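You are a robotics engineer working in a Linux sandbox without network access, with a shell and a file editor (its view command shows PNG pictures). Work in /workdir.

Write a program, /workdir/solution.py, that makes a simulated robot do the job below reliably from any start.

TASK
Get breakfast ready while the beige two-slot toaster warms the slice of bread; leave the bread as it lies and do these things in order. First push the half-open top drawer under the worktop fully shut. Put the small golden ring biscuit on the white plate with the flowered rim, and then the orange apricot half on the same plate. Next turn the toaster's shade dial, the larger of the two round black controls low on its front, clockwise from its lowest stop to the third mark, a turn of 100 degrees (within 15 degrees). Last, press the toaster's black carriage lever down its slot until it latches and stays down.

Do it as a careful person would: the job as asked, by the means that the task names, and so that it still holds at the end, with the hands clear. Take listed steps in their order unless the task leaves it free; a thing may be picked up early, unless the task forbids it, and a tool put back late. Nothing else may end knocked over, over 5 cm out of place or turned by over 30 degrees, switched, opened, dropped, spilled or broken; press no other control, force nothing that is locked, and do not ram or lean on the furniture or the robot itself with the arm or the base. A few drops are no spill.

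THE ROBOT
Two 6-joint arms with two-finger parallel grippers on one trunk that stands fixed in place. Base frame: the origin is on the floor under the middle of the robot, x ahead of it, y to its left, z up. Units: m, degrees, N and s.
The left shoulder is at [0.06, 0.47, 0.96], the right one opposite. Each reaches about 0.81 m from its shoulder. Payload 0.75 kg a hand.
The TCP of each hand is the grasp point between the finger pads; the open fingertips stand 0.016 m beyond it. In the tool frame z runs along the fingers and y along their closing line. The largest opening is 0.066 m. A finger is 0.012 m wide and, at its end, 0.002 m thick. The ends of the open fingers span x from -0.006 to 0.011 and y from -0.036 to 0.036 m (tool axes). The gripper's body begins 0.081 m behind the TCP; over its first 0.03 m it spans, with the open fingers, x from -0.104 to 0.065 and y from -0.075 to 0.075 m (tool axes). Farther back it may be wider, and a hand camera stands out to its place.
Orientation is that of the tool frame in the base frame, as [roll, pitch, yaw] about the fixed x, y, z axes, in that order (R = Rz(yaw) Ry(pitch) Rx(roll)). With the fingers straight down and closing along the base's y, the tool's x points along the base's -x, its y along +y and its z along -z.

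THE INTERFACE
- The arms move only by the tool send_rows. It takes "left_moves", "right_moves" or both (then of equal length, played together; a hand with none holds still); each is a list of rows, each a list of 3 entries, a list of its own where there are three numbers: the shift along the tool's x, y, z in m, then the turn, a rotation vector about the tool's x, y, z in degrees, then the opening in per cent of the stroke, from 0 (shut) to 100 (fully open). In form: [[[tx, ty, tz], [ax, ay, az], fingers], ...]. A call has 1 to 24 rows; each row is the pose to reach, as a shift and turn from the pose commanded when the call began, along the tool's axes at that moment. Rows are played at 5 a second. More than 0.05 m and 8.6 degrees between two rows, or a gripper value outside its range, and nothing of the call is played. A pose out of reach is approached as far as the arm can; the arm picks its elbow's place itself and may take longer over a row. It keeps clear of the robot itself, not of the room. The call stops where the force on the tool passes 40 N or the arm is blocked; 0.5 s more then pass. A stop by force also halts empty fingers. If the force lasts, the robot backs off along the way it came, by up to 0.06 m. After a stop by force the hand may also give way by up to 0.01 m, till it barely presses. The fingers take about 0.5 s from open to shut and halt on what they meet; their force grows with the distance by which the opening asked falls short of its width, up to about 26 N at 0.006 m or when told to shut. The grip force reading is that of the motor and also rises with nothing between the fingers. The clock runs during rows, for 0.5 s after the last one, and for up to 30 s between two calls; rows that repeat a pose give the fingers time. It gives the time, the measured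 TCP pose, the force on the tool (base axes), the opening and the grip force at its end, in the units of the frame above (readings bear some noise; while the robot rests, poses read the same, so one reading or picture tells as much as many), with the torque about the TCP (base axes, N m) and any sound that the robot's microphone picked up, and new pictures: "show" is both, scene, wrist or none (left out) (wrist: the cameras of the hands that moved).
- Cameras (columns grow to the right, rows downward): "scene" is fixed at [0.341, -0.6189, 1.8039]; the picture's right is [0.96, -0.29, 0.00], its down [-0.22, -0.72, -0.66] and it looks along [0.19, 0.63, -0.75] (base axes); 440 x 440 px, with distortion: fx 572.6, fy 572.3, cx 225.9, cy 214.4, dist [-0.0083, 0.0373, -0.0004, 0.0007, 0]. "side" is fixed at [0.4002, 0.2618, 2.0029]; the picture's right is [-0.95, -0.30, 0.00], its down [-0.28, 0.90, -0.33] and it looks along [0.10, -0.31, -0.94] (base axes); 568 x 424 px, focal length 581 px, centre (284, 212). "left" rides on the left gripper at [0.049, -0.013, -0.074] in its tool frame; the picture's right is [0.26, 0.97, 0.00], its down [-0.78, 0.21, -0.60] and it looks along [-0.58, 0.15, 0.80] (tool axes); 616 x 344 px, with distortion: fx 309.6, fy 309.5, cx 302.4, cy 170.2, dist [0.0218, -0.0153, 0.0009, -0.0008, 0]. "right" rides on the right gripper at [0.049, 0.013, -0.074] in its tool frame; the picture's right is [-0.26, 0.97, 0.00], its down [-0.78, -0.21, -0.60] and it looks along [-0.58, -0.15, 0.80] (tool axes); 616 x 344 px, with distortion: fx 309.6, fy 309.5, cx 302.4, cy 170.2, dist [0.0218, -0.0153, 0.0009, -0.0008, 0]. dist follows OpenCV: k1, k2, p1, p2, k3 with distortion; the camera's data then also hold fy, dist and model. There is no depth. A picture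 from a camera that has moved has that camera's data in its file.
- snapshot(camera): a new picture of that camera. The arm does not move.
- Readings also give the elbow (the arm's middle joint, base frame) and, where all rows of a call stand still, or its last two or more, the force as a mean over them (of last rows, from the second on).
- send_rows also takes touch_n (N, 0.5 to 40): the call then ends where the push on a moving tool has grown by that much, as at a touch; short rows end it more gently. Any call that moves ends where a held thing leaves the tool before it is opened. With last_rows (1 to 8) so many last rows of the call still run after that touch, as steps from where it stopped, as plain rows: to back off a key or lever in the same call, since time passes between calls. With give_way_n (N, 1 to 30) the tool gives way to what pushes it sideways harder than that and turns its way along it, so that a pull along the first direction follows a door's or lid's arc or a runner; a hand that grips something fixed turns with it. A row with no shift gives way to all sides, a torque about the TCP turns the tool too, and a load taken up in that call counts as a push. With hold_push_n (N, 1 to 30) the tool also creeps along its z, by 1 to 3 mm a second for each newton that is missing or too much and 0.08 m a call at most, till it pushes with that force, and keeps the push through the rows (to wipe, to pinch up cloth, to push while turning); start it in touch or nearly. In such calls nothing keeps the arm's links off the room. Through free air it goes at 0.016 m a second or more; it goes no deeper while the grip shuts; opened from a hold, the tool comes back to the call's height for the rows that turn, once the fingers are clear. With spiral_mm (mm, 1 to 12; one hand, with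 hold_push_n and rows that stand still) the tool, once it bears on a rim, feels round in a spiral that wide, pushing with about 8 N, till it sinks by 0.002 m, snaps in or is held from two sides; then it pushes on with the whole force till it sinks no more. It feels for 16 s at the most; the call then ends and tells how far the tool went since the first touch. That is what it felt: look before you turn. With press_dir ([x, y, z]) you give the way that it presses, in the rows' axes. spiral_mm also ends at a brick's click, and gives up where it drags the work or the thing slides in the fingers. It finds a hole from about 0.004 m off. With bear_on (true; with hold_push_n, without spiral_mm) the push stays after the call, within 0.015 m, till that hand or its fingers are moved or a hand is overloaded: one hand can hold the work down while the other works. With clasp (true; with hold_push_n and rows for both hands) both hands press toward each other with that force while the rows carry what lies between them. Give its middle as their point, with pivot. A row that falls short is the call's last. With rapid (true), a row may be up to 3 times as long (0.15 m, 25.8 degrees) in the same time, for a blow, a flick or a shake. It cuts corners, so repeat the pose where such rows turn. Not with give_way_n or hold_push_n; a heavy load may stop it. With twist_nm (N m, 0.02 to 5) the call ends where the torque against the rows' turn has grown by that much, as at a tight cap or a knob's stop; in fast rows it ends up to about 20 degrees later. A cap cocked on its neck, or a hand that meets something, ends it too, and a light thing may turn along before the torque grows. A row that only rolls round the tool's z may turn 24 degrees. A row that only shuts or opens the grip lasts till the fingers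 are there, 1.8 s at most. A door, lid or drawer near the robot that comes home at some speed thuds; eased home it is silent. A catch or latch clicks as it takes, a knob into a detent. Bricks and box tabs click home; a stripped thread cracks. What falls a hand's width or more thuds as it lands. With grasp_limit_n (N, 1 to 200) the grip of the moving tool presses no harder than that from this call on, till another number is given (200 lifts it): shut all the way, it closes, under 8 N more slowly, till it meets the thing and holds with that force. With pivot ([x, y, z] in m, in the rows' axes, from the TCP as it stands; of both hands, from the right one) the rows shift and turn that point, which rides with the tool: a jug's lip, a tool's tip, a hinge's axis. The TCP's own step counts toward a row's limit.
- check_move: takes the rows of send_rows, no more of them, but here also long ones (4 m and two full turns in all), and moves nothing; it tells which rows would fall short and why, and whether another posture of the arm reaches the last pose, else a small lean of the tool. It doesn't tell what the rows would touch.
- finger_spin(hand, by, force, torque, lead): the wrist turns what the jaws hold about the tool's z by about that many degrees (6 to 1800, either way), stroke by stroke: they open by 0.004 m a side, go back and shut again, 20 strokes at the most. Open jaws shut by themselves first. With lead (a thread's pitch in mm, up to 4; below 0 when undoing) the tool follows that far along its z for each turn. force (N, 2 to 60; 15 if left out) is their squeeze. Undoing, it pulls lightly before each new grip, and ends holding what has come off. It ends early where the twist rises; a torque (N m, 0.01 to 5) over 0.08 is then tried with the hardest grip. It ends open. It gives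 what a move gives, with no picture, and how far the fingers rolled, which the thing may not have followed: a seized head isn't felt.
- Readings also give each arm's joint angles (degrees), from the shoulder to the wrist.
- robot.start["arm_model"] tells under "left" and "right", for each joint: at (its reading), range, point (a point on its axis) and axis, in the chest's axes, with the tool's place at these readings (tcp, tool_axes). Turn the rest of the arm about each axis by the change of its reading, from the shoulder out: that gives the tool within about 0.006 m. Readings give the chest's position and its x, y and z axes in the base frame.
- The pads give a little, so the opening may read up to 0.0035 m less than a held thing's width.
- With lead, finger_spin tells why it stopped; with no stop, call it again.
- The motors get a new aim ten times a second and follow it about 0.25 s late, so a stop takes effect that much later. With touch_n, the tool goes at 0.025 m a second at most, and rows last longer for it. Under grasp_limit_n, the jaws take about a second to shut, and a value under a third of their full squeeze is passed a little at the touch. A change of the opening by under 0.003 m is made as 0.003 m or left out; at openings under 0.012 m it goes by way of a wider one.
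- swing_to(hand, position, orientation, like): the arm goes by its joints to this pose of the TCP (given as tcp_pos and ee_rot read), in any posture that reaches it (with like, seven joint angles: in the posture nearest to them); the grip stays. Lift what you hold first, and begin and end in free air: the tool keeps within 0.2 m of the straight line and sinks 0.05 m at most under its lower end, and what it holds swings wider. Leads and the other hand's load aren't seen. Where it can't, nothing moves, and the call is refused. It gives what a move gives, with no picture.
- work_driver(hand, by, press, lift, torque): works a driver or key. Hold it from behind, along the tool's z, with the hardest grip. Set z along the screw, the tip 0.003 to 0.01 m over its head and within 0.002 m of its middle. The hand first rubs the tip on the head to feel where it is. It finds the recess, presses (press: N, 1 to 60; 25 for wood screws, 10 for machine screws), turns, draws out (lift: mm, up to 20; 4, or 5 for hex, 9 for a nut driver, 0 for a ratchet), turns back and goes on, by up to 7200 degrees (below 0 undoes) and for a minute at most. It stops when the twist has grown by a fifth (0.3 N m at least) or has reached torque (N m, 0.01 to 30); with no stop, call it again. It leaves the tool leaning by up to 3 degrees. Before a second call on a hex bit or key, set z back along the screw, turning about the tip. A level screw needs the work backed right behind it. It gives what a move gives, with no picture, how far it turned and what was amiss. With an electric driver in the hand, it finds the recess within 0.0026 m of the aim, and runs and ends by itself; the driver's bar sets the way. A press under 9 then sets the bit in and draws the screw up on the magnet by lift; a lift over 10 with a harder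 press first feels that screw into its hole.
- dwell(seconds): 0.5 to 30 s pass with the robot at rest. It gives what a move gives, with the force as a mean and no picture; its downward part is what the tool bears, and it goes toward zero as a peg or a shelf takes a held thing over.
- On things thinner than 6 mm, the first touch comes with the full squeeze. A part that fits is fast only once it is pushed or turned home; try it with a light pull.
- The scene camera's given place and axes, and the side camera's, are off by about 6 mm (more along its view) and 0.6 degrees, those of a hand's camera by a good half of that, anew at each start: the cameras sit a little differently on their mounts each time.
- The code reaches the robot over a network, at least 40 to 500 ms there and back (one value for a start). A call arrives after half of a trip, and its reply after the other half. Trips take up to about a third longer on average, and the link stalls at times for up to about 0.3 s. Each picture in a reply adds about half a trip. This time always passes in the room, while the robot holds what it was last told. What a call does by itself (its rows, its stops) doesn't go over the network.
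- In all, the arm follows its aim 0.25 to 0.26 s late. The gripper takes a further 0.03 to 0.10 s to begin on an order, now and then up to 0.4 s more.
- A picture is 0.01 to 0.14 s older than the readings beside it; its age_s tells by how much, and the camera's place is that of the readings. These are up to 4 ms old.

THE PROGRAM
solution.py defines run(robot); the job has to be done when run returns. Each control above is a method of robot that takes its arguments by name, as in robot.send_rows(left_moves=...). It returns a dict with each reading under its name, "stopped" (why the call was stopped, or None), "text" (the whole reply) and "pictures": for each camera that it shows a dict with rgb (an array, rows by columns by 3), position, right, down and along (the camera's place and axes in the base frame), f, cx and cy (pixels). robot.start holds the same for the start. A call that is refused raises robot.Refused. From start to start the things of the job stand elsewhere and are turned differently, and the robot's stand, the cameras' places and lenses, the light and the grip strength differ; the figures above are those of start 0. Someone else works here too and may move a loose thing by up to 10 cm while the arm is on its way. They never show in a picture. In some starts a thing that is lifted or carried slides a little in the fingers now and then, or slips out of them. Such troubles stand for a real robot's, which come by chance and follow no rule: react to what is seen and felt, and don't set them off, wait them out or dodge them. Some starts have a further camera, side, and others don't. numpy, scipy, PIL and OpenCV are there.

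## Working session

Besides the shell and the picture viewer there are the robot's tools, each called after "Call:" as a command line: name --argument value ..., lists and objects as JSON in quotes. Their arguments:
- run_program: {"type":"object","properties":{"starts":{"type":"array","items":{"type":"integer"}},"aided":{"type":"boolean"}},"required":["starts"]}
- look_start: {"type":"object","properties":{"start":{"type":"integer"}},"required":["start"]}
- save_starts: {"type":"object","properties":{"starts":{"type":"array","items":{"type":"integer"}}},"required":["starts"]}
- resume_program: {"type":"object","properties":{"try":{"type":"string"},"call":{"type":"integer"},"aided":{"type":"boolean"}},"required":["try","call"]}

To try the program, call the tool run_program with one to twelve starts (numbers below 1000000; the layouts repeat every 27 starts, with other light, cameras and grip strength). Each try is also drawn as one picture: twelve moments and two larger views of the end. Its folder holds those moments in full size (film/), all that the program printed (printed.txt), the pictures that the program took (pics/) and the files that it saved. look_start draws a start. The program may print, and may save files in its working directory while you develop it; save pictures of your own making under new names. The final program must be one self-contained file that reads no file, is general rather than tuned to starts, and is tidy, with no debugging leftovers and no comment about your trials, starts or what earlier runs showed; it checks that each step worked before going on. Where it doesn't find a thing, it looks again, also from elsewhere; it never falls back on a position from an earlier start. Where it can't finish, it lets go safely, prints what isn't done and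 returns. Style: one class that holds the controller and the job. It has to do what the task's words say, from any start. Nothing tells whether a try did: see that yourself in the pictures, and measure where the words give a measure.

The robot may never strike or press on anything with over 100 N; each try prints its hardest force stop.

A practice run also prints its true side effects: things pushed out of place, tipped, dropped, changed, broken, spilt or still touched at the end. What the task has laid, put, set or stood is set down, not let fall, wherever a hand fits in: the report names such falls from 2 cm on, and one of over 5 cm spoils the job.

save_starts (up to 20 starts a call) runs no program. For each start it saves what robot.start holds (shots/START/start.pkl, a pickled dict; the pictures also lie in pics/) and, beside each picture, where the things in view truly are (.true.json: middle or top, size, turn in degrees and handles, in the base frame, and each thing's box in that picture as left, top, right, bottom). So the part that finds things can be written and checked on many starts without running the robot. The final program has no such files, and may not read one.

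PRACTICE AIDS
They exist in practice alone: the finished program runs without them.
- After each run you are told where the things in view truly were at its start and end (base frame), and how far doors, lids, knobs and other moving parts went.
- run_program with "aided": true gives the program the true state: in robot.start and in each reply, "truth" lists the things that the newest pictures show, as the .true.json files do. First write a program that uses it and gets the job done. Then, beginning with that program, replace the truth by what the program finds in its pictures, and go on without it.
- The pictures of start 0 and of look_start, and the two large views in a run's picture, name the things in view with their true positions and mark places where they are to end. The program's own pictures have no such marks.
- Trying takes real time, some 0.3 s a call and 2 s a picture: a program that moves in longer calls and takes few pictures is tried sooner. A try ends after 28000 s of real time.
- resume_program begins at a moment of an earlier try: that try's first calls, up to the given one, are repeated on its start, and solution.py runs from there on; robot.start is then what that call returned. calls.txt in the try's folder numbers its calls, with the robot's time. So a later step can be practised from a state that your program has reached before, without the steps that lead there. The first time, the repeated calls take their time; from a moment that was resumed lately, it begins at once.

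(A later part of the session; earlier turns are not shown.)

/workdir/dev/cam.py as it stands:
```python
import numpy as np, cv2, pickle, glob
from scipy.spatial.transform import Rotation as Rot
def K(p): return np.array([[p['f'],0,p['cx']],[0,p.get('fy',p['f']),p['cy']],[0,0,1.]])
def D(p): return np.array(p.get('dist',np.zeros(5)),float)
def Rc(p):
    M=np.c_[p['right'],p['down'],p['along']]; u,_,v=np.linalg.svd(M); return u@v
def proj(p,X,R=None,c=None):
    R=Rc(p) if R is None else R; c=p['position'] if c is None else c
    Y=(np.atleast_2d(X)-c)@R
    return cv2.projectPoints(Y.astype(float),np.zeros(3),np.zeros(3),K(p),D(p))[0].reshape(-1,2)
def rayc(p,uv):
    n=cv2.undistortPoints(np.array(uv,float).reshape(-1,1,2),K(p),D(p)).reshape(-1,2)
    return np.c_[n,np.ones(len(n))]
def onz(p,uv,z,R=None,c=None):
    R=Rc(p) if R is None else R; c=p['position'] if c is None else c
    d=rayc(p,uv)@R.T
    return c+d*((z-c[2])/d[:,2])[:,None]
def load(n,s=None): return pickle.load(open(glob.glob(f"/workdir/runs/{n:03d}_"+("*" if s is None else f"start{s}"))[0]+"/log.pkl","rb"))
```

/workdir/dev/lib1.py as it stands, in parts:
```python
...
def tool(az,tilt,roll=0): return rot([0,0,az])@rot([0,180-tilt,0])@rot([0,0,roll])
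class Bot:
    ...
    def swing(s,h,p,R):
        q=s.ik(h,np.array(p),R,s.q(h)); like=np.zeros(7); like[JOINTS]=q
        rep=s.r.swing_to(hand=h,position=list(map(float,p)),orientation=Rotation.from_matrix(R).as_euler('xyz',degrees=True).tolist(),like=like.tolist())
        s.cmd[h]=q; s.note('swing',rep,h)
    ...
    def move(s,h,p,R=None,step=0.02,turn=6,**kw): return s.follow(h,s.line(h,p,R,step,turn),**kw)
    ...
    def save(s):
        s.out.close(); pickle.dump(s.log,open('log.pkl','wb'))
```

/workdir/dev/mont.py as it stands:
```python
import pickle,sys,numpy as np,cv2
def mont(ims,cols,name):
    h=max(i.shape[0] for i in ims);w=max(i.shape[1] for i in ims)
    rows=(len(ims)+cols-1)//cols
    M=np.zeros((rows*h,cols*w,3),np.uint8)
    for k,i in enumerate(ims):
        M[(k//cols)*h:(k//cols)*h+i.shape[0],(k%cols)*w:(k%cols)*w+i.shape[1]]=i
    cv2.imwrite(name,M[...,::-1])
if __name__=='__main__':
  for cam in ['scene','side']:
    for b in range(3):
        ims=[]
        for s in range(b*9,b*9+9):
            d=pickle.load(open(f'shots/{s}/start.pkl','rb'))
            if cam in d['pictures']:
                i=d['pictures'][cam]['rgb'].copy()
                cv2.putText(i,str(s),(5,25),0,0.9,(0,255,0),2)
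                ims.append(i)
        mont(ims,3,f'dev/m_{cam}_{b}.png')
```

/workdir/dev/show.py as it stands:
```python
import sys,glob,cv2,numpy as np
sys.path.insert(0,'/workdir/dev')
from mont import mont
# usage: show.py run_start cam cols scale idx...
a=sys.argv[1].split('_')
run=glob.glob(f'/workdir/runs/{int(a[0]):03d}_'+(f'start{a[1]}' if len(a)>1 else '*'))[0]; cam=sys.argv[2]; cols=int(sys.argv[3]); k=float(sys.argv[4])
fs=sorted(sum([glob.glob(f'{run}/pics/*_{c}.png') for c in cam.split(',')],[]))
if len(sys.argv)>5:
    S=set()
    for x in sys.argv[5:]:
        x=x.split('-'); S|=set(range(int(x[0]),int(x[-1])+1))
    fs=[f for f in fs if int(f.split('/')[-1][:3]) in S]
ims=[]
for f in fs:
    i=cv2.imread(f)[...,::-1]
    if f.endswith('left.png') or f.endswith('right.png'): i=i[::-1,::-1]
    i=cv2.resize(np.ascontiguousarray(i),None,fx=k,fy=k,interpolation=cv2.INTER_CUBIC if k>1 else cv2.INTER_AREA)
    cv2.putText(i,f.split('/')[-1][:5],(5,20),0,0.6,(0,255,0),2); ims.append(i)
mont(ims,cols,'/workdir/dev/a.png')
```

```bash
cd /workdir; cat > dev/t1.py <<'E'
import sys; sys.path.insert(0,'dev')
from cam import *
L=load(6)
for i in (17,18,41):
    r=L[i][1]; print(i,{k:v for k,v in r.items() if not k.startswith(('left','right','chest','truth','text','pict'))})
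    print([l for l in r['text'].split('\n') if not l.startswith(('left','right','chest'))])
E
python3 dev/t1.py; ls runs/006*/pics | grep png | tr '\n' ' '; python3 dev/show.py 6 right 4 0.75 1-200
```

```text
17 {'stopped': None, 'time': 24.0, 'heard': 'click'}
['time: 24.0', 'heard: click']
18 {'stopped': 'stopped in row 2 (right hand): the force on the tool passed its limit at 44 N (the readings are from after the stop); the commanded pose is now the measured one', 'time': 25.3, 'stops so far': '1, the hardest at 44 N', 'stopped in row 2 (right hand)': 'the force on the tool passed its limit at 44 N (the readings are from after the stop); the commanded pose is now the measured one'}
['time: 25.3', 'stops so far: 1, the hardest at 44 N', 'stopped in row 2 (right hand): the force on the tool passed its limit at 44 N (the readings are from after the stop); the commanded pose is now the measured one']
41 {'stopped': "stopped in row 1 (right hand): the force on the tool changed by as much as was asked; the commanded pose now lies on the row's line, as far along as the tool got", 'time': 57.1, 'stops so far': '5, the hardest at 50 N', 'stopped in row 1 (right hand)': "the force on the tool changed by as much as was asked; the commanded pose now lies on the row's line, as far along as the tool got"}
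['time: 57.1', 'stops so far: 5, the hardest at 50 N', "stopped in row 1 (right hand): the force on the tool changed by as much as was asked; the commanded pose now lies on the row's line, as far along as the tool got"]
000_left.png 000_right.png 000_scene.png 000_side.png 002_right.png 003_right.png 005_right.png 006_right.png 006_scene.png 007_right.png 007_scene.png 012_right.png 012_scene.png 020_right.png 020_scene.png 024_right.png 024_scene.png 025_right.png 025_scene.png 026_right.png 027_right.png 030_right.png 046_right.png 061_right.png 061_scene.png 065_right.png 065_scene.png 070_right.png 070_scene.png 075_right.png 075_scene.png 079_right.png 079_scene.png 
```

View /workdir/dev/a.png

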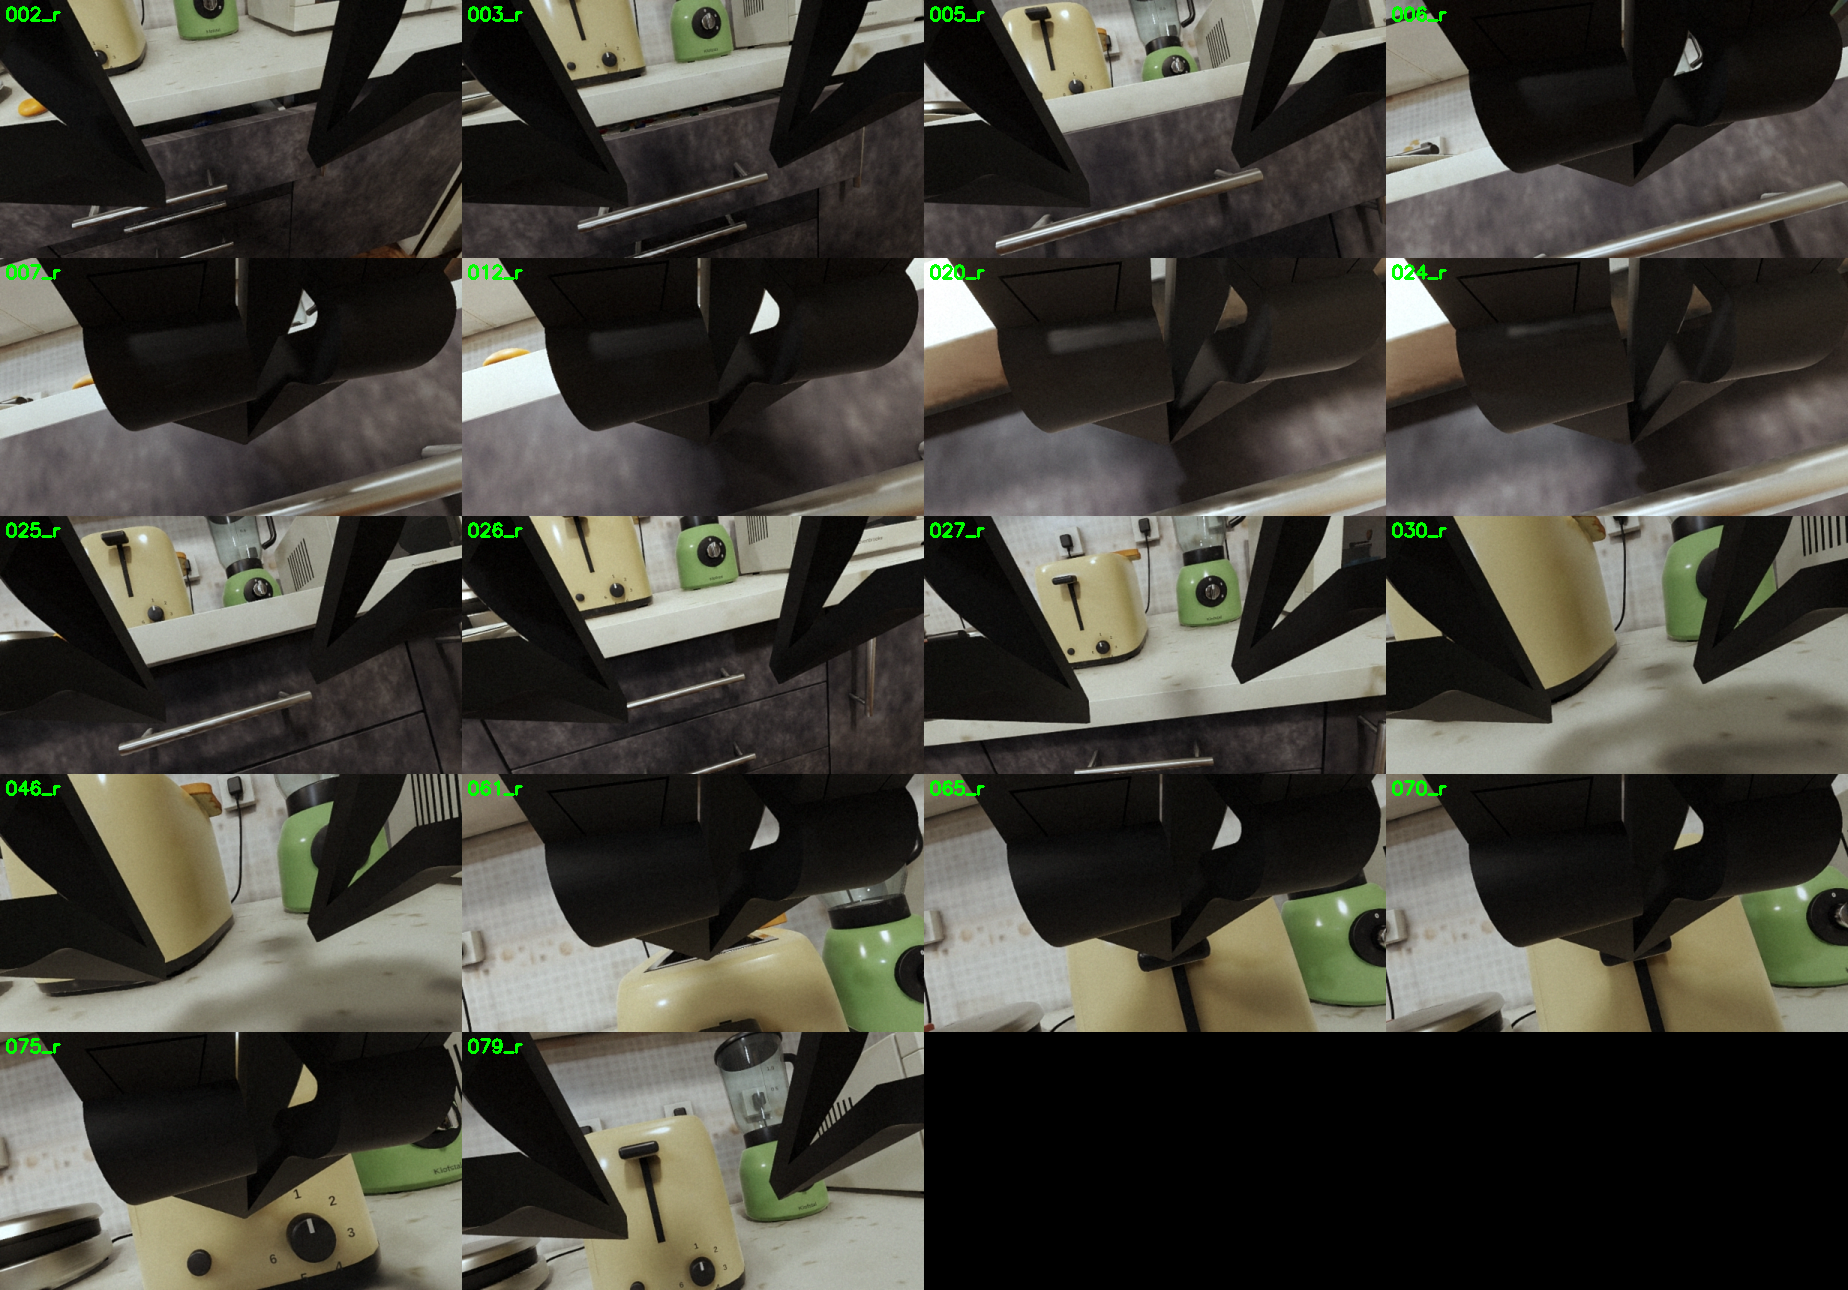

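```bash
cd /workdir; cat > dev/e5.py <<'E'
def run(robot):
    b=Bot(robot)
    T={t['name']:t for t in robot.start['truth']}
    yd=T['toaster browning dial']['centre'][1]; ap=np.array(T['apricot half']['centre']); bi=np.array(T['ring biscuit']['centre']); pl=np.array(T['floral plate']['centre'])
    def go(h,p,R,tag): b.move(h,p,R,show='wrist',hold=1,tag=tag,step=0.03)
    def at(h,c,ti,back,up,tag):
        s=b.m[h][1][1]; R=tool(np.degrees(np.arctan2(c[1]-s[1],c[0]-s[0])),ti); go(h,c-R[:,2]*back+[0,0,up],R,tag)
    try:
        h='right'
        b.swing(h,[0.33,yd-0.12,1.05],tool(10,10))
        go(h,[0.33,yd-0.10,1.0],tool(5,8),'r1')
        go(h,[0.36,yd-0.08,0.92],tool(0,32),'r2')
        go(h,[0.38,yd-0.04,0.87],tool(10,45),'r3')
        go(h,[0.44,yd,1.09],tool(35,15),'r4')
        go(h,[0.53,yd,1.03],tool(0,50),'r5')
        at(h,ap,36,0.12,0.02,'r6')
        at(h,ap,42,0.07,0.012,'r7')
        b.move(h,[0.3,-0.47,1.1],tool(0,10),step=0.03)
        h='left'
        b.swing(h,[0.34,0.38,1.05],tool(-10,20))
        go(h,[0.36,0.36,0.95],tool(-10,35),'l1')
        go(h,[0.42,0.34,1.10],tool(-15,15),'l2')
        go(h,[0.46,yd+0.37,1.08],tool(-35,18),'l3')
        go(h,[0.50,yd+0.35,1.04],tool(0,40),'l4')
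        at(h,bi,36,0.12,0.02,'l5')
        at(h,bi,42,0.07,0.012,'l6')
        at(h,pl,38,0.12,0.01,'l7')
    finally:
        b.save()
E
cat dev/lib1.py dev/e5.py > solution.py
```

```text
(no output)
```

Call:
run_program --starts '[0,1,2,3,4,5,6,7,8,9]' --aided true

```text
start 0: the program ran to its end; ended at 36 s after 17 calls; force stops 0; side effects: none; picture: runs/007_start0/film.png
truly, at the start (base frame, m): top right sink run drawer middle [0.732, -0.206, 0.778], slid to 0.09 (shut 0.0, open 0.475); ring biscuit middle [0.696, 0.261, 0.915], turned -159.0 degrees; floral plate middle [0.66, 0.1, 0.92], turned 90.0 degrees; apricot half middle [0.609, -0.094, 0.918], turned 25.0 degrees; toaster browning dial middle [0.692, -0.15, 0.948], turned to 0.0 degrees (shut 0.0, open 250.0); toaster lever middle [0.801, -0.12, 1.036], slid to -0.0 (shut 0.0, open 0.076); tongs middle [0.635, 0.506, 0.925], turned 90.0 degrees
truly, at the end (base frame, m): top right sink run drawer middle [0.732, -0.206, 0.778], slid to 0.09 (shut 0.0, open 0.475); ring biscuit middle [0.696, 0.261, 0.915], turned -159.0 degrees; floral plate middle [0.66, 0.1, 0.92], turned 90.0 degrees; apricot half middle [0.609, -0.094, 0.918], turned 25.0 degrees; toaster browning dial middle [0.692, -0.15, 0.948], turned to 0.0 degrees (shut 0.0, open 250.0); toaster lever middle [0.801, -0.12, 1.036], slid to -0.0 (shut 0.0, open 0.076); waffle iron switch middle [0.76, 0.16, 0.928], slid to -0.0 (shut 0.0, open 0.014); toaster cancel button middle [0.695, -0.09, 0.948], slid to -0.0 (shut 0.0, open 0.002); waffle iron lid middle [0.875, 0.18, 0.991], turned to -0.0 degrees (shut 0.0, open 102.0); waffle iron middle [0.88, 0.18, 0.946], turned -90.0 degrees; toaster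 middle [0.832, -0.12, 1.005], turned -90.0 degrees; tongs middle [0.635, 0.506, 0.925], turned 90.0 degrees; green wrapped sweet middle [0.62, -0.196, 0.766], turned 2.0 degrees; right hot plate heat dial middle [0.773, 0.525, 0.953], turned to 210.0 degrees (shut 210.0, open 0.0); slice of bread middle [0.899, -0.165, 1.106]
truly, parts that move: top right sink run drawer slides from 0 (shut) to 475 (open) mm: 90 at the start, 90 to 90 on the way, 90 at the end; toaster browning dial turns from 0 (shut) to 250 (open) degrees: 0 at the start, 0 to 0 on the way, 0 at the end; toaster lever slides from 0 (shut) to 76 (open) mm: -0 at the start, -0 to -0 on the way, -0 at the end; toaster cancel button slides from 0 (shut) to 2 (open) mm: -0 at the start, -0 to -0 on the way, -0 at the end; waffle iron switch slides from 0 (shut) to 14 (open) mm: -0 at the start, -0 to -0 on the way, -0 at the end; blender speed dial turns from 0 (shut) to 120 (open) degrees: 0 at the start, 0 to 0 on the way, 0 at the end; waffle iron lid turns from 0 (shut) to 102 (open) degrees: -0 at the start, -0 to -0 on the way, -0 at the end; second right sink run drawer slides from 0 (shut) to 475 (open) mm: 0 at the start, 0 to 0 on the way, 0 at the end

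start 1: the program ran to its end; ended at 40 s after 17 calls; force stops 0; side effects: none; picture: runs/007_start1/film.png
truly, at the start (base frame, m): top right sink run drawer middle [0.732, -0.256, 0.778], slid to 0.09 (shut 0.0, open 0.475); ring biscuit middle [0.599, 0.232, 0.915], turned -132.0 degrees; floral plate middle [0.66, 0.05, 0.92], turned 90.0 degrees; apricot half middle [0.608, -0.163, 0.918], turned 50.0 degrees; toaster browning dial middle [0.692, -0.2, 0.948], turned to 0.0 degrees (shut 0.0, open 250.0); toaster lever middle [0.801, -0.17, 1.036], slid to -0.0 (shut 0.0, open 0.076); tongs middle [0.635, 0.456, 0.925], turned 90.0 degrees
truly, at the end (base frame, m): top right sink run drawer middle [0.732, -0.256, 0.778], slid to 0.09 (shut 0.0, open 0.475); ring biscuit middle [0.599, 0.232, 0.915], turned -132.0 degrees; floral plate middle [0.66, 0.05, 0.92], turned 90.0 degrees; apricot half middle [0.608, -0.163, 0.918], turned 50.0 degrees; toaster browning dial middle [0.692, -0.2, 0.948], turned to 0.0 degrees (shut 0.0, open 250.0); toaster lever middle [0.801, -0.17, 1.036], slid to -0.0 (shut 0.0, open 0.076); waffle iron switch middle [0.76, 0.11, 0.928], slid to -0.0 (shut 0.0, open 0.014); toaster cancel button middle [0.695, -0.14, 0.948], slid to -0.0 (shut 0.0, open 0.002); waffle iron lid middle [0.875, 0.13, 0.991], turned to -0.0 degrees (shut 0.0, open 102.0); waffle iron middle [0.88, 0.13, 0.946], turned -90.0 degrees; blue wrapped sweet middle [0.645, -0.087, 0.766], turned 44.0 degrees; toaster middle [0.832, -0.17, 1.005], turned -90.0 degrees; tongs middle [0.635, 0.456, 0.925], turned 90.0 degrees; right hot plate heat dial middle [0.773, 0.475, 0.953], turned to 210.0 degrees (shut 210.0, open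 0.0); green wrapped sweet middle [0.62, -0.246, 0.766], turned 2.0 degrees; slice of bread middle [0.899, -0.215, 1.106]
truly, parts that move: top right sink run drawer slides from 0 (shut) to 475 (open) mm: 90 at the start, 90 to 90 on the way, 90 at the end; toaster browning dial turns from 0 (shut) to 250 (open) degrees: 0 at the start, 0 to 0 on the way, 0 at the end; toaster lever slides from 0 (shut) to 76 (open) mm: -0 at the start, -0 to -0 on the way, -0 at the end; toaster cancel button slides from 0 (shut) to 2 (open) mm: -0 at the start, -0 to -0 on the way, -0 at the end; waffle iron switch slides from 0 (shut) to 14 (open) mm: -0 at the start, -0 to -0 on the way, -0 at the end; blender speed dial turns from 0 (shut) to 120 (open) degrees: 0 at the start, 0 to 0 on the way, 0 at the end; second right sink run drawer slides from 0 (shut) to 475 (open) mm: 0 at the start, 0 to 0 on the way, 0 at the end; waffle iron lid turns from 0 (shut) to 102 (open) degrees: -0 at the start, -0 to -0 on the way, -0 at the end

start 2: the program ran to its end; ended at 34 s after 17 calls; force stops 0; side effects: none; picture: runs/007_start2/film.png
truly, at the start (base frame, m): top right sink run drawer middle [0.732, -0.206, 0.778], slid to 0.09 (shut 0.0, open 0.475); ring biscuit middle [0.722, 0.274, 0.915], turned 103.0 degrees; floral plate middle [0.66, 0.1, 0.92], turned 90.0 degrees; apricot half middle [0.627, -0.11, 0.918], turned -158.0 degrees; toaster browning dial middle [0.692, -0.15, 0.948], turned to 0.0 degrees (shut 0.0, open 250.0); toaster lever middle [0.801, -0.12, 1.036], slid to -0.0 (shut 0.0, open 0.076); tongs middle [0.635, 0.506, 0.925], turned 90.0 degrees
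truly, at the end (base frame, m): top right sink run drawer middle [0.732, -0.206, 0.778], slid to 0.09 (shut 0.0, open 0.475); ring biscuit middle [0.722, 0.274, 0.915], turned 103.0 degrees; floral plate middle [0.66, 0.1, 0.92], turned 90.0 degrees; apricot half middle [0.627, -0.11, 0.918], turned -158.0 degrees; toaster browning dial middle [0.692, -0.15, 0.948], turned to 0.0 degrees (shut 0.0, open 250.0); toaster lever middle [0.801, -0.12, 1.036], slid to -0.0 (shut 0.0, open 0.076); waffle iron switch middle [0.76, 0.16, 0.928], slid to -0.0 (shut 0.0, open 0.014); toaster cancel button middle [0.695, -0.09, 0.948], slid to -0.0 (shut 0.0, open 0.002); waffle iron lid middle [0.875, 0.18, 0.991], turned to -0.0 degrees (shut 0.0, open 102.0); waffle iron middle [0.88, 0.18, 0.946], turned -90.0 degrees; toaster middle [0.832, -0.12, 1.005], turned -90.0 degrees; tongs middle [0.635, 0.506, 0.925], turned 90.0 degrees; right hot plate heat dial middle [0.773, 0.525, 0.953], turned to 210.0 degrees (shut 210.0, open 0.0); slice of bread middle [0.899, -0.165, 1.106]
truly, parts that move: top right sink run drawer slides from 0 (shut) to 475 (open) mm: 90 at the start, 90 to 90 on the way, 90 at the end; toaster browning dial turns from 0 (shut) to 250 (open) degrees: 0 at the start, 0 to 0 on the way, 0 at the end; toaster lever slides from 0 (shut) to 76 (open) mm: -0 at the start, -0 to -0 on the way, -0 at the end; toaster cancel button slides from 0 (shut) to 2 (open) mm: -0 at the start, -0 to -0 on the way, -0 at the end; waffle iron switch slides from 0 (shut) to 14 (open) mm: -0 at the start, -0 to -0 on the way, -0 at the end; blender speed dial turns from 0 (shut) to 120 (open) degrees: 0 at the start, 0 to 0 on the way, 0 at the end; second right sink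 run drawer slides from 0 (shut) to 475 (open) mm: 0 at the start, 0 to 0 on the way, 0 at the end; waffle iron lid turns from 0 (shut) to 102 (open) degrees: -0 at the start, -0 to -0 on the way, -0 at the end

start 3: the program ran to its end; ended at 37 s after 17 calls; force stops 0; side effects: none; picture: runs/007_start3/film.png
truly, at the start (base frame, m): top right sink run drawer middle [0.732, -0.206, 0.778], slid to 0.09 (shut 0.0, open 0.475); ring biscuit middle [0.717, 0.297, 0.915], turned -34.0 degrees; floral plate middle [0.66, 0.1, 0.92], turned 90.0 degrees; apricot half middle [0.655, -0.129, 0.918], turned 43.0 degrees; toaster browning dial middle [0.692, -0.15, 0.948], turned to 0.0 degrees (shut 0.0, open 250.0); toaster lever middle [0.801, -0.12, 1.036], slid to -0.0 (shut 0.0, open 0.076); tongs middle [0.635, 0.506, 0.925], turned 90.0 degrees
truly, at the end (base frame, m): top right sink run drawer middle [0.732, -0.206, 0.778], slid to 0.09 (shut 0.0, open 0.475); ring biscuit middle [0.717, 0.297, 0.915], turned -34.0 degrees; floral plate middle [0.66, 0.1, 0.92], turned 90.0 degrees; apricot half middle [0.655, -0.129, 0.918], turned 43.0 degrees; toaster browning dial middle [0.692, -0.15, 0.948], turned to 0.0 degrees (shut 0.0, open 250.0); toaster lever middle [0.801, -0.12, 1.036], slid to -0.0 (shut 0.0, open 0.076); waffle iron switch middle [0.76, 0.16, 0.928], slid to -0.0 (shut 0.0, open 0.014); toaster cancel button middle [0.695, -0.09, 0.948], slid to -0.0 (shut 0.0, open 0.002); waffle iron lid middle [0.875, 0.18, 0.991], turned to -0.0 degrees (shut 0.0, open 102.0); waffle iron middle [0.88, 0.18, 0.946], turned -90.0 degrees; toaster middle [0.832, -0.12, 1.005], turned -90.0 degrees; tongs middle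 [0.635, 0.506, 0.925], turned 90.0 degrees; green wrapped sweet middle [0.62, -0.196, 0.766], turned 2.0 degrees; right hot plate heat dial middle [0.773, 0.525, 0.953], turned to 210.0 degrees (shut 210.0, open 0.0); slice of bread middle [0.899, -0.165, 1.106]
truly, parts that move: top right sink run drawer slides from 0 (shut) to 475 (open) mm: 90 at the start, 90 to 90 on the way, 90 at the end; toaster browning dial turns from 0 (shut) to 250 (open) degrees: 0 at the start, 0 to 0 on the way, 0 at the end; toaster lever slides from 0 (shut) to 76 (open) mm: -0 at the start, -0 to -0 on the way, -0 at the end; toaster cancel button slides from 0 (shut) to 2 (open) mm: -0 at the start, -0 to -0 on the way, -0 at the end; blender speed dial turns from 0 (shut) to 120 (open) degrees: 0 at the start, 0 to 0 on the way, 0 at the end; waffle iron switch slides from 0 (shut) to 14 (open) mm: -0 at the start, -0 to -0 on the way, -0 at the end; waffle iron lid turns from 0 (shut) to 102 (open) degrees: -0 at the start, -0 to -0 on the way, -0 at the end; second right sink run drawer slides from 0 (shut) to 475 (open) mm: 0 at the start, 0 to 0 on the way, 0 at the end

start 4: the program ran to its end; ended at 41 s after 17 calls; force stops 0; side effects: none; picture: runs/007_start4/film.png
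truly, at the start (base frame, m): top right sink run drawer middle [0.732, -0.206, 0.778], slid to 0.09 (shut 0.0, open 0.475); ring biscuit middle [0.661, 0.305, 0.915], turned -122.0 degrees; floral plate middle [0.652, 0.108, 0.92], turned -90.0 degrees; apricot half middle [0.627, -0.14, 0.918], turned 125.0 degrees; toaster browning dial middle [0.692, -0.15, 0.948], turned to 0.0 degrees (shut 0.0, open 250.0); toaster lever middle [0.801, -0.12, 1.036], slid to -0.0 (shut 0.0, open 0.076); tongs middle [0.635, 0.506, 0.925], turned 90.0 degrees
truly, at the end (base frame, m): top right sink run drawer middle [0.732, -0.206, 0.778], slid to 0.09 (shut 0.0, open 0.475); ring biscuit middle [0.661, 0.305, 0.915], turned -122.0 degrees; floral plate middle [0.652, 0.108, 0.92], turned -90.0 degrees; apricot half middle [0.627, -0.14, 0.918], turned 125.0 degrees; toaster browning dial middle [0.692, -0.15, 0.948], turned to 0.0 degrees (shut 0.0, open 250.0); toaster lever middle [0.801, -0.12, 1.036], slid to -0.0 (shut 0.0, open 0.076); waffle iron switch middle [0.76, 0.16, 0.928], slid to -0.0 (shut 0.0, open 0.014); toaster cancel button middle [0.695, -0.09, 0.948], slid to -0.0 (shut 0.0, open 0.002); waffle iron lid middle [0.875, 0.18, 0.991], turned to -0.0 degrees (shut 0.0, open 102.0); waffle iron middle [0.88, 0.18, 0.946], turned -90.0 degrees; toaster middle [0.832, -0.12, 1.005], turned -90.0 degrees; red wrapped sweet middle [0.624, -0.117, 0.766], turned -135.0 degrees; tongs middle [0.635, 0.506, 0.925], turned 90.0 degrees; green wrapped sweet middle [0.62, -0.196, 0.766], turned 2.0 degrees; right hot plate heat dial middle [0.773, 0.525, 0.953], turned to 210.0 degrees (shut 210.0, open 0.0); slice of bread middle [0.899, -0.165, 1.106]
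truly, parts that move: top right sink run drawer slides from 0 (shut) to 475 (open) mm: 90 at the start, 90 to 90 on the way, 90 at the end; toaster browning dial turns from 0 (shut) to 250 (open) degrees: 0 at the start, 0 to 0 on the way, 0 at the end; toaster lever slides from 0 (shut) to 76 (open) mm: -0 at the start, -0 to -0 on the way, -0 at the end; toaster cancel button slides from 0 (shut) to 2 (open) mm: -0 at the start, -0 to -0 on the way, -0 at the end; waffle iron switch slides from 0 (shut) to 14 (open) mm: -0 at the start, -0 to -0 on the way, -0 at the end; blender speed dial turns from 0 (shut) to 120 (open) degrees: 0 at the start, 0 to 0 on the way, 0 at the end; second right sink run drawer slides from 0 (shut) to 475 (open) mm: 0 at the start, 0 to 0 on the way, 0 at the end; right hot plate heat dial turns from 210 (shut) to 0 (open) degrees: 210 at the start, 210 to 210 on the way, 210 at the end

start 5: the program ran to its end; ended at 35 s after 17 calls; force stops 0; side effects: none; picture: runs/007_start5/film.png
truly, at the start (base frame, m): top right sink run drawer middle [0.732, -0.206, 0.778], slid to 0.09 (shut 0.0, open 0.475); ring biscuit middle [0.73, 0.248, 0.915], turned -174.0 degrees; floral plate middle [0.66, 0.1, 0.92], turned 90.0 degrees; apricot half middle [0.636, -0.072, 0.918], turned -55.0 degrees; toaster browning dial middle [0.692, -0.15, 0.948], turned to 0.0 degrees (shut 0.0, open 250.0); toaster lever middle [0.801, -0.12, 1.036], slid to -0.0 (shut 0.0, open 0.076); tongs middle [0.635, 0.506, 0.925], turned 90.0 degrees
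truly, at the end (base frame, m): top right sink run drawer middle [0.732, -0.206, 0.778], slid to 0.09 (shut 0.0, open 0.475); ring biscuit middle [0.73, 0.248, 0.915], turned -174.0 degrees; floral plate middle [0.66, 0.1, 0.92], turned 90.0 degrees; apricot half middle [0.636, -0.072, 0.918], turned -55.0 degrees; toaster browning dial middle [0.692, -0.15, 0.948], turned to 0.0 degrees (shut 0.0, open 250.0); toaster lever middle [0.801, -0.12, 1.036], slid to -0.0 (shut 0.0, open 0.076); waffle iron switch middle [0.76, 0.16, 0.928], slid to -0.0 (shut 0.0, open 0.014); toaster cancel button middle [0.695, -0.09, 0.948], slid to -0.0 (shut 0.0, open 0.002); waffle iron lid middle [0.875, 0.18, 0.991], turned to -0.0 degrees (shut 0.0, open 102.0); waffle iron middle [0.88, 0.18, 0.946], turned -90.0 degrees; blue wrapped sweet middle [0.645, -0.037, 0.766], turned 44.0 degrees; toaster middle [0.832, -0.12, 1.005], turned -90.0 degrees; tongs middle [0.635, 0.506, 0.925], turned 90.0 degrees; green wrapped sweet middle [0.62, -0.196, 0.766], turned 2.0 degrees; right hot plate heat dial middle [0.773, 0.525, 0.953], turned to 210.0 degrees (shut 210.0, open 0.0); slice of bread middle [0.899, -0.165, 1.106]
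truly, parts that move: top right sink run drawer slides from 0 (shut) to 475 (open) mm: 90 at the start, 90 to 90 on the way, 90 at the end; toaster browning dial turns from 0 (shut) to 250 (open) degrees: 0 at the start, 0 to 0 on the way, 0 at the end; toaster lever slides from 0 (shut) to 76 (open) mm: -0 at the start, -0 to -0 on the way, -0 at the end; toaster cancel button slides from 0 (shut) to 2 (open) mm: -0 at the start, -0 to -0 on the way, -0 at the end; blender speed dial turns from 0 (shut) to 120 (open) degrees: 0 at the start, 0 to 0 on the way, 0 at the end; waffle iron switch slides from 0 (shut) to 14 (open) mm: -0 at the start, -0 to -0 on the way, -0 at the end; waffle iron lid turns from 0 (shut) to 102 (open) degrees: -0 at the start, -0 to -0 on the way, -0 at the end; right hot plate heat dial turns from 210 (shut) to 0 (open) degrees: 210 at the start, 210 to 210 on the way, 210 at the end

start 6: the program ran to its end; ended at 37 s after 17 calls; force stops 0; side effects: none; picture: runs/007_start6/film.png
truly, at the start (base frame, m): top right sink run drawer middle [0.732, -0.206, 0.778], slid to 0.09 (shut 0.0, open 0.475); ring biscuit middle [0.688, 0.323, 0.915], turned 119.0 degrees; floral plate middle [0.66, 0.1, 0.92], turned 90.0 degrees; apricot half middle [0.651, -0.134, 0.918], turned 144.0 degrees; toaster browning dial middle [0.692, -0.15, 0.948], turned to 0.0 degrees (shut 0.0, open 250.0); toaster lever middle [0.801, -0.12, 1.036], slid to -0.0 (shut 0.0, open 0.076); tongs middle [0.635, 0.506, 0.925], turned 90.0 degrees
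truly, at the end (base frame, m): top right sink run drawer middle [0.732, -0.206, 0.778], slid to 0.09 (shut 0.0, open 0.475); ring biscuit middle [0.688, 0.323, 0.915], turned 119.0 degrees; floral plate middle [0.66, 0.1, 0.92], turned 90.0 degrees; apricot half middle [0.651, -0.134, 0.918], turned 144.0 degrees; toaster browning dial middle [0.692, -0.15, 0.948], turned to 0.0 degrees (shut 0.0, open 250.0); toaster lever middle [0.801, -0.12, 1.036], slid to -0.0 (shut 0.0, open 0.076); waffle iron switch middle [0.76, 0.16, 0.928], slid to -0.0 (shut 0.0, open 0.014); toaster cancel button middle [0.695, -0.09, 0.948], slid to -0.0 (shut 0.0, open 0.002); waffle iron lid middle [0.875, 0.18, 0.991], turned to -0.0 degrees (shut 0.0, open 102.0); waffle iron middle [0.88, 0.18, 0.946], turned -90.0 degrees; blue wrapped sweet middle [0.645, -0.037, 0.766], turned 44.0 degrees; toaster middle [0.832, -0.12, 1.005], turned -90.0 degrees; red wrapped sweet middle [0.624, -0.117, 0.766], turned -135.0 degrees; tongs middle [0.635, 0.506, 0.925], turned 90.0 degrees; green wrapped sweet middle [0.62, -0.196, 0.766], turned 2.0 degrees; right hot plate heat dial middle [0.773, 0.525, 0.953], turned to 210.0 degrees (shut 210.0, open 0.0)
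truly, parts that move: top right sink run drawer slides from 0 (shut) to 475 (open) mm: 90 at the start, 90 to 90 on the way, 90 at the end; toaster browning dial turns from 0 (shut) to 250 (open) degrees: 0 at the start, 0 to 0 on the way, 0 at the end; toaster lever slides from 0 (shut) to 76 (open) mm: -0 at the start, -0 to -0 on the way, -0 at the end; toaster cancel button slides from 0 (shut) to 2 (open) mm: -0 at the start, -0 to -0 on the way, -0 at the end; blender speed dial turns from 0 (shut) to 120 (open) degrees: 0 at the start, 0 to 0 on the way, 0 at the end; waffle iron switch slides from 0 (shut) to 14 (open) mm: -0 at the start, -0 to -0 on the way, -0 at the end; second right sink run drawer slides from 0 (shut) to 475 (open) mm: 0 at the start, 0 to 0 on the way, 0 at the end; right hot plate heat dial turns from 210 (shut) to 0 (open) degrees: 210 at the start, 210 to 210 on the way, 210 at the end

start 7: the program ran to its end; ended at 33 s after 17 calls; force stops 0; side effects: none; picture: runs/007_start7/film.png
truly, at the start (base frame, m): top right sink run drawer middle [0.732, -0.206, 0.778], slid to 0.09 (shut 0.0, open 0.475); ring biscuit middle [0.675, 0.249, 0.915], turned 114.0 degrees; floral plate middle [0.66, 0.1, 0.92], turned 90.0 degrees; apricot half middle [0.614, -0.105, 0.918], turned -175.0 degrees; toaster browning dial middle [0.692, -0.15, 0.948], turned to 0.0 degrees (shut 0.0, open 250.0); toaster lever middle [0.801, -0.12, 1.036], slid to -0.0 (shut 0.0, open 0.076); tongs middle [0.635, 0.506, 0.925], turned 90.0 degrees
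truly, at the end (base frame, m): top right sink run drawer middle [0.732, -0.206, 0.778], slid to 0.09 (shut 0.0, open 0.475); ring biscuit middle [0.675, 0.249, 0.915], turned 114.0 degrees; floral plate middle [0.66, 0.1, 0.92], turned 90.0 degrees; apricot half middle [0.614, -0.105, 0.918], turned -175.0 degrees; toaster browning dial middle [0.692, -0.15, 0.948], turned to 0.0 degrees (shut 0.0, open 250.0); toaster lever middle [0.801, -0.12, 1.036], slid to -0.0 (shut 0.0, open 0.076); waffle iron switch middle [0.76, 0.16, 0.928], slid to -0.0 (shut 0.0, open 0.014); waffle iron lid middle [0.875, 0.18, 0.991], turned to -0.0 degrees (shut 0.0, open 102.0); waffle iron middle [0.88, 0.18, 0.946], turned -90.0 degrees; blue wrapped sweet middle [0.645, -0.037, 0.766], turned 44.0 degrees; toaster middle [0.832, -0.12, 1.005], turned -90.0 degrees; tongs middle [0.635, 0.506, 0.925], turned 90.0 degrees; green wrapped sweet middle [0.62, -0.196, 0.766], turned 2.0 degrees; right hot plate heat dial middle [0.773, 0.525, 0.953], turned to 210.0 degrees (shut 210.0, open 0.0); slice of bread middle [0.899, -0.165, 1.106]
truly, parts that move: top right sink run drawer slides from 0 (shut) to 475 (open) mm: 90 at the start, 90 to 90 on the way, 90 at the end; toaster browning dial turns from 0 (shut) to 250 (open) degrees: 0 at the start, 0 to 0 on the way, 0 at the end; toaster lever slides from 0 (shut) to 76 (open) mm: -0 at the start, -0 to -0 on the way, -0 at the end; toaster cancel button slides from 0 (shut) to 2 (open) mm: -0 at the start, -0 to -0 on the way, -0 at the end; blender speed dial turns from 0 (shut) to 120 (open) degrees: 0 at the start, 0 to 0 on the way, 0 at the end; waffle iron switch slides from 0 (shut) to 14 (open) mm: -0 at the start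, -0 to -0 on the way, -0 at the end; waffle iron lid turns from 0 (shut) to 102 (open) degrees: -0 at the start, -0 to -0 on the way, -0 at the end; right hot plate heat dial turns from 210 (shut) to 0 (open) degrees: 210 at the start, 210 to 210 on the way, 210 at the end

start 8: the program ran to its end; ended at 37 s after 17 calls; force stops 0; side effects: none; picture: runs/007_start8/film.png
truly, at the start (base frame, m): top right sink run drawer middle [0.732, -0.256, 0.778], slid to 0.09 (shut 0.0, open 0.475); ring biscuit middle [0.671, 0.229, 0.915], turned 20.0 degrees; floral plate middle [0.66, 0.05, 0.92], turned 90.0 degrees; apricot half middle [0.612, -0.096, 0.918], turned -159.0 degrees; toaster browning dial middle [0.692, -0.2, 0.948], turned to 0.0 degrees (shut 0.0, open 250.0); toaster lever middle [0.801, -0.17, 1.036], slid to -0.0 (shut 0.0, open 0.076); tongs middle [0.635, 0.456, 0.925], turned 90.0 degrees
truly, at the end (base frame, m): top right sink run drawer middle [0.732, -0.256, 0.778], slid to 0.09 (shut 0.0, open 0.475); ring biscuit middle [0.671, 0.229, 0.915], turned 20.0 degrees; floral plate middle [0.66, 0.05, 0.92], turned 90.0 degrees; apricot half middle [0.612, -0.096, 0.918], turned -159.0 degrees; toaster browning dial middle [0.692, -0.2, 0.948], turned to 0.0 degrees (shut 0.0, open 250.0); toaster lever middle [0.801, -0.17, 1.036], slid to -0.0 (shut 0.0, open 0.076); waffle iron switch middle [0.76, 0.11, 0.928], slid to -0.0 (shut 0.0, open 0.014); toaster cancel button middle [0.695, -0.14, 0.948], slid to -0.0 (shut 0.0, open 0.002); waffle iron lid middle [0.875, 0.13, 0.991], turned to -0.0 degrees (shut 0.0, open 102.0); waffle iron middle [0.88, 0.13, 0.946], turned -90.0 degrees; toaster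 middle [0.832, -0.17, 1.005], turned -90.0 degrees; tongs middle [0.635, 0.456, 0.925], turned 90.0 degrees; green wrapped sweet middle [0.62, -0.246, 0.766], turned 2.0 degrees; right hot plate heat dial middle [0.773, 0.475, 0.953], turned to 210.0 degrees (shut 210.0, open 0.0); slice of bread middle [0.899, -0.215, 1.106]
truly, parts that move: top right sink run drawer slides from 0 (shut) to 475 (open) mm: 90 at the start, 90 to 90 on the way, 90 at the end; toaster browning dial turns from 0 (shut) to 250 (open) degrees: 0 at the start, 0 to 0 on the way, 0 at the end; toaster lever slides from 0 (shut) to 76 (open) mm: -0 at the start, -0 to -0 on the way, -0 at the end; toaster cancel button slides from 0 (shut) to 2 (open) mm: -0 at the start, -0 to -0 on the way, -0 at the end; blender speed dial turns from 0 (shut) to 120 (open) degrees: 0 at the start, 0 to 0 on the way, 0 at the end; waffle iron switch slides from 0 (shut) to 14 (open) mm: -0 at the start, -0 to -0 on the way, -0 at the end; waffle iron lid turns from 0 (shut) to 102 (open) degrees: -0 at the start, -0 to -0 on the way, -0 at the end; second right sink run drawer slides from 0 (shut) to 475 (open) mm: 0 at the start, 0 to 0 on the way, 0 at the end

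start 9: the program ran to its end; ended at 36 s after 17 calls; force stops 0; side effects: none; picture: runs/007_start9/film.png
truly, at the start (base frame, m): top right sink run drawer middle [0.732, -0.206, 0.778], slid to 0.09 (shut 0.0, open 0.475); ring biscuit middle [0.601, 0.28, 0.915], turned 114.0 degrees; floral plate middle [0.66, 0.1, 0.92], turned 90.0 degrees; apricot half middle [0.599, -0.073, 0.918], turned 55.0 degrees; toaster browning dial middle [0.692, -0.15, 0.948], turned to 0.0 degrees (shut 0.0, open 250.0); toaster lever middle [0.801, -0.12, 1.036], slid to -0.0 (shut 0.0, open 0.076); tongs middle [0.635, 0.506, 0.925], turned 90.0 degrees
truly, at the end (base frame, m): top right sink run drawer middle [0.732, -0.206, 0.778], slid to 0.09 (shut 0.0, open 0.475); ring biscuit middle [0.601, 0.28, 0.915], turned 114.0 degrees; floral plate middle [0.66, 0.1, 0.92], turned 90.0 degrees; apricot half middle [0.599, -0.073, 0.918], turned 55.0 degrees; toaster browning dial middle [0.692, -0.15, 0.948], turned to 0.0 degrees (shut 0.0, open 250.0); toaster lever middle [0.801, -0.12, 1.036], slid to -0.0 (shut 0.0, open 0.076); waffle iron switch middle [0.76, 0.16, 0.928], slid to -0.0 (shut 0.0, open 0.014); waffle iron lid middle [0.875, 0.18, 0.991], turned to -0.0 degrees (shut 0.0, open 102.0); waffle iron middle [0.88, 0.18, 0.946], turned -90.0 degrees; blue wrapped sweet middle [0.645, -0.037, 0.766], turned 44.0 degrees; toaster middle [0.832, -0.12, 1.005], turned -90.0 degrees; red wrapped sweet middle [0.624, -0.117, 0.766], turned -135.0 degrees; tongs middle [0.635, 0.506, 0.925], turned 90.0 degrees; green wrapped sweet middle [0.62, -0.196, 0.766], turned 2.0 degrees; right hot plate heat dial middle [0.773, 0.525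, 0.953], turned to 210.0 degrees (shut 210.0, open 0.0); slice of bread middle [0.899, -0.165, 1.106]
truly, parts that move: top right sink run drawer slides from 0 (shut) to 475 (open) mm: 90 at the start, 90 to 90 on the way, 90 at the end; toaster browning dial turns from 0 (shut) to 250 (open) degrees: 0 at the start, 0 to 0 on the way, 0 at the end; toaster lever slides from 0 (shut) to 76 (open) mm: -0 at the start, -0 to -0 on the way, -0 at the end; toaster cancel button slides from 0 (shut) to 2 (open) mm: -0 at the start, -0 to -0 on the way, -0 at the end; waffle iron switch slides from 0 (shut) to 14 (open) mm: -0 at the start, -0 to -0 on the way, -0 at the end; blender speed dial turns from 0 (shut) to 120 (open) degrees: 0 at the start, 0 to 0 on the way, 0 at the end; waffle iron lid turns from 0 (shut) to 102 (open) degrees: -0 at the start, -0 to -0 on the way, -0 at the end; right hot plate heat dial turns from 210 (shut) to 0 (open) degrees: 210 at the start, 210 to 210 on the way, 210 at the end
```

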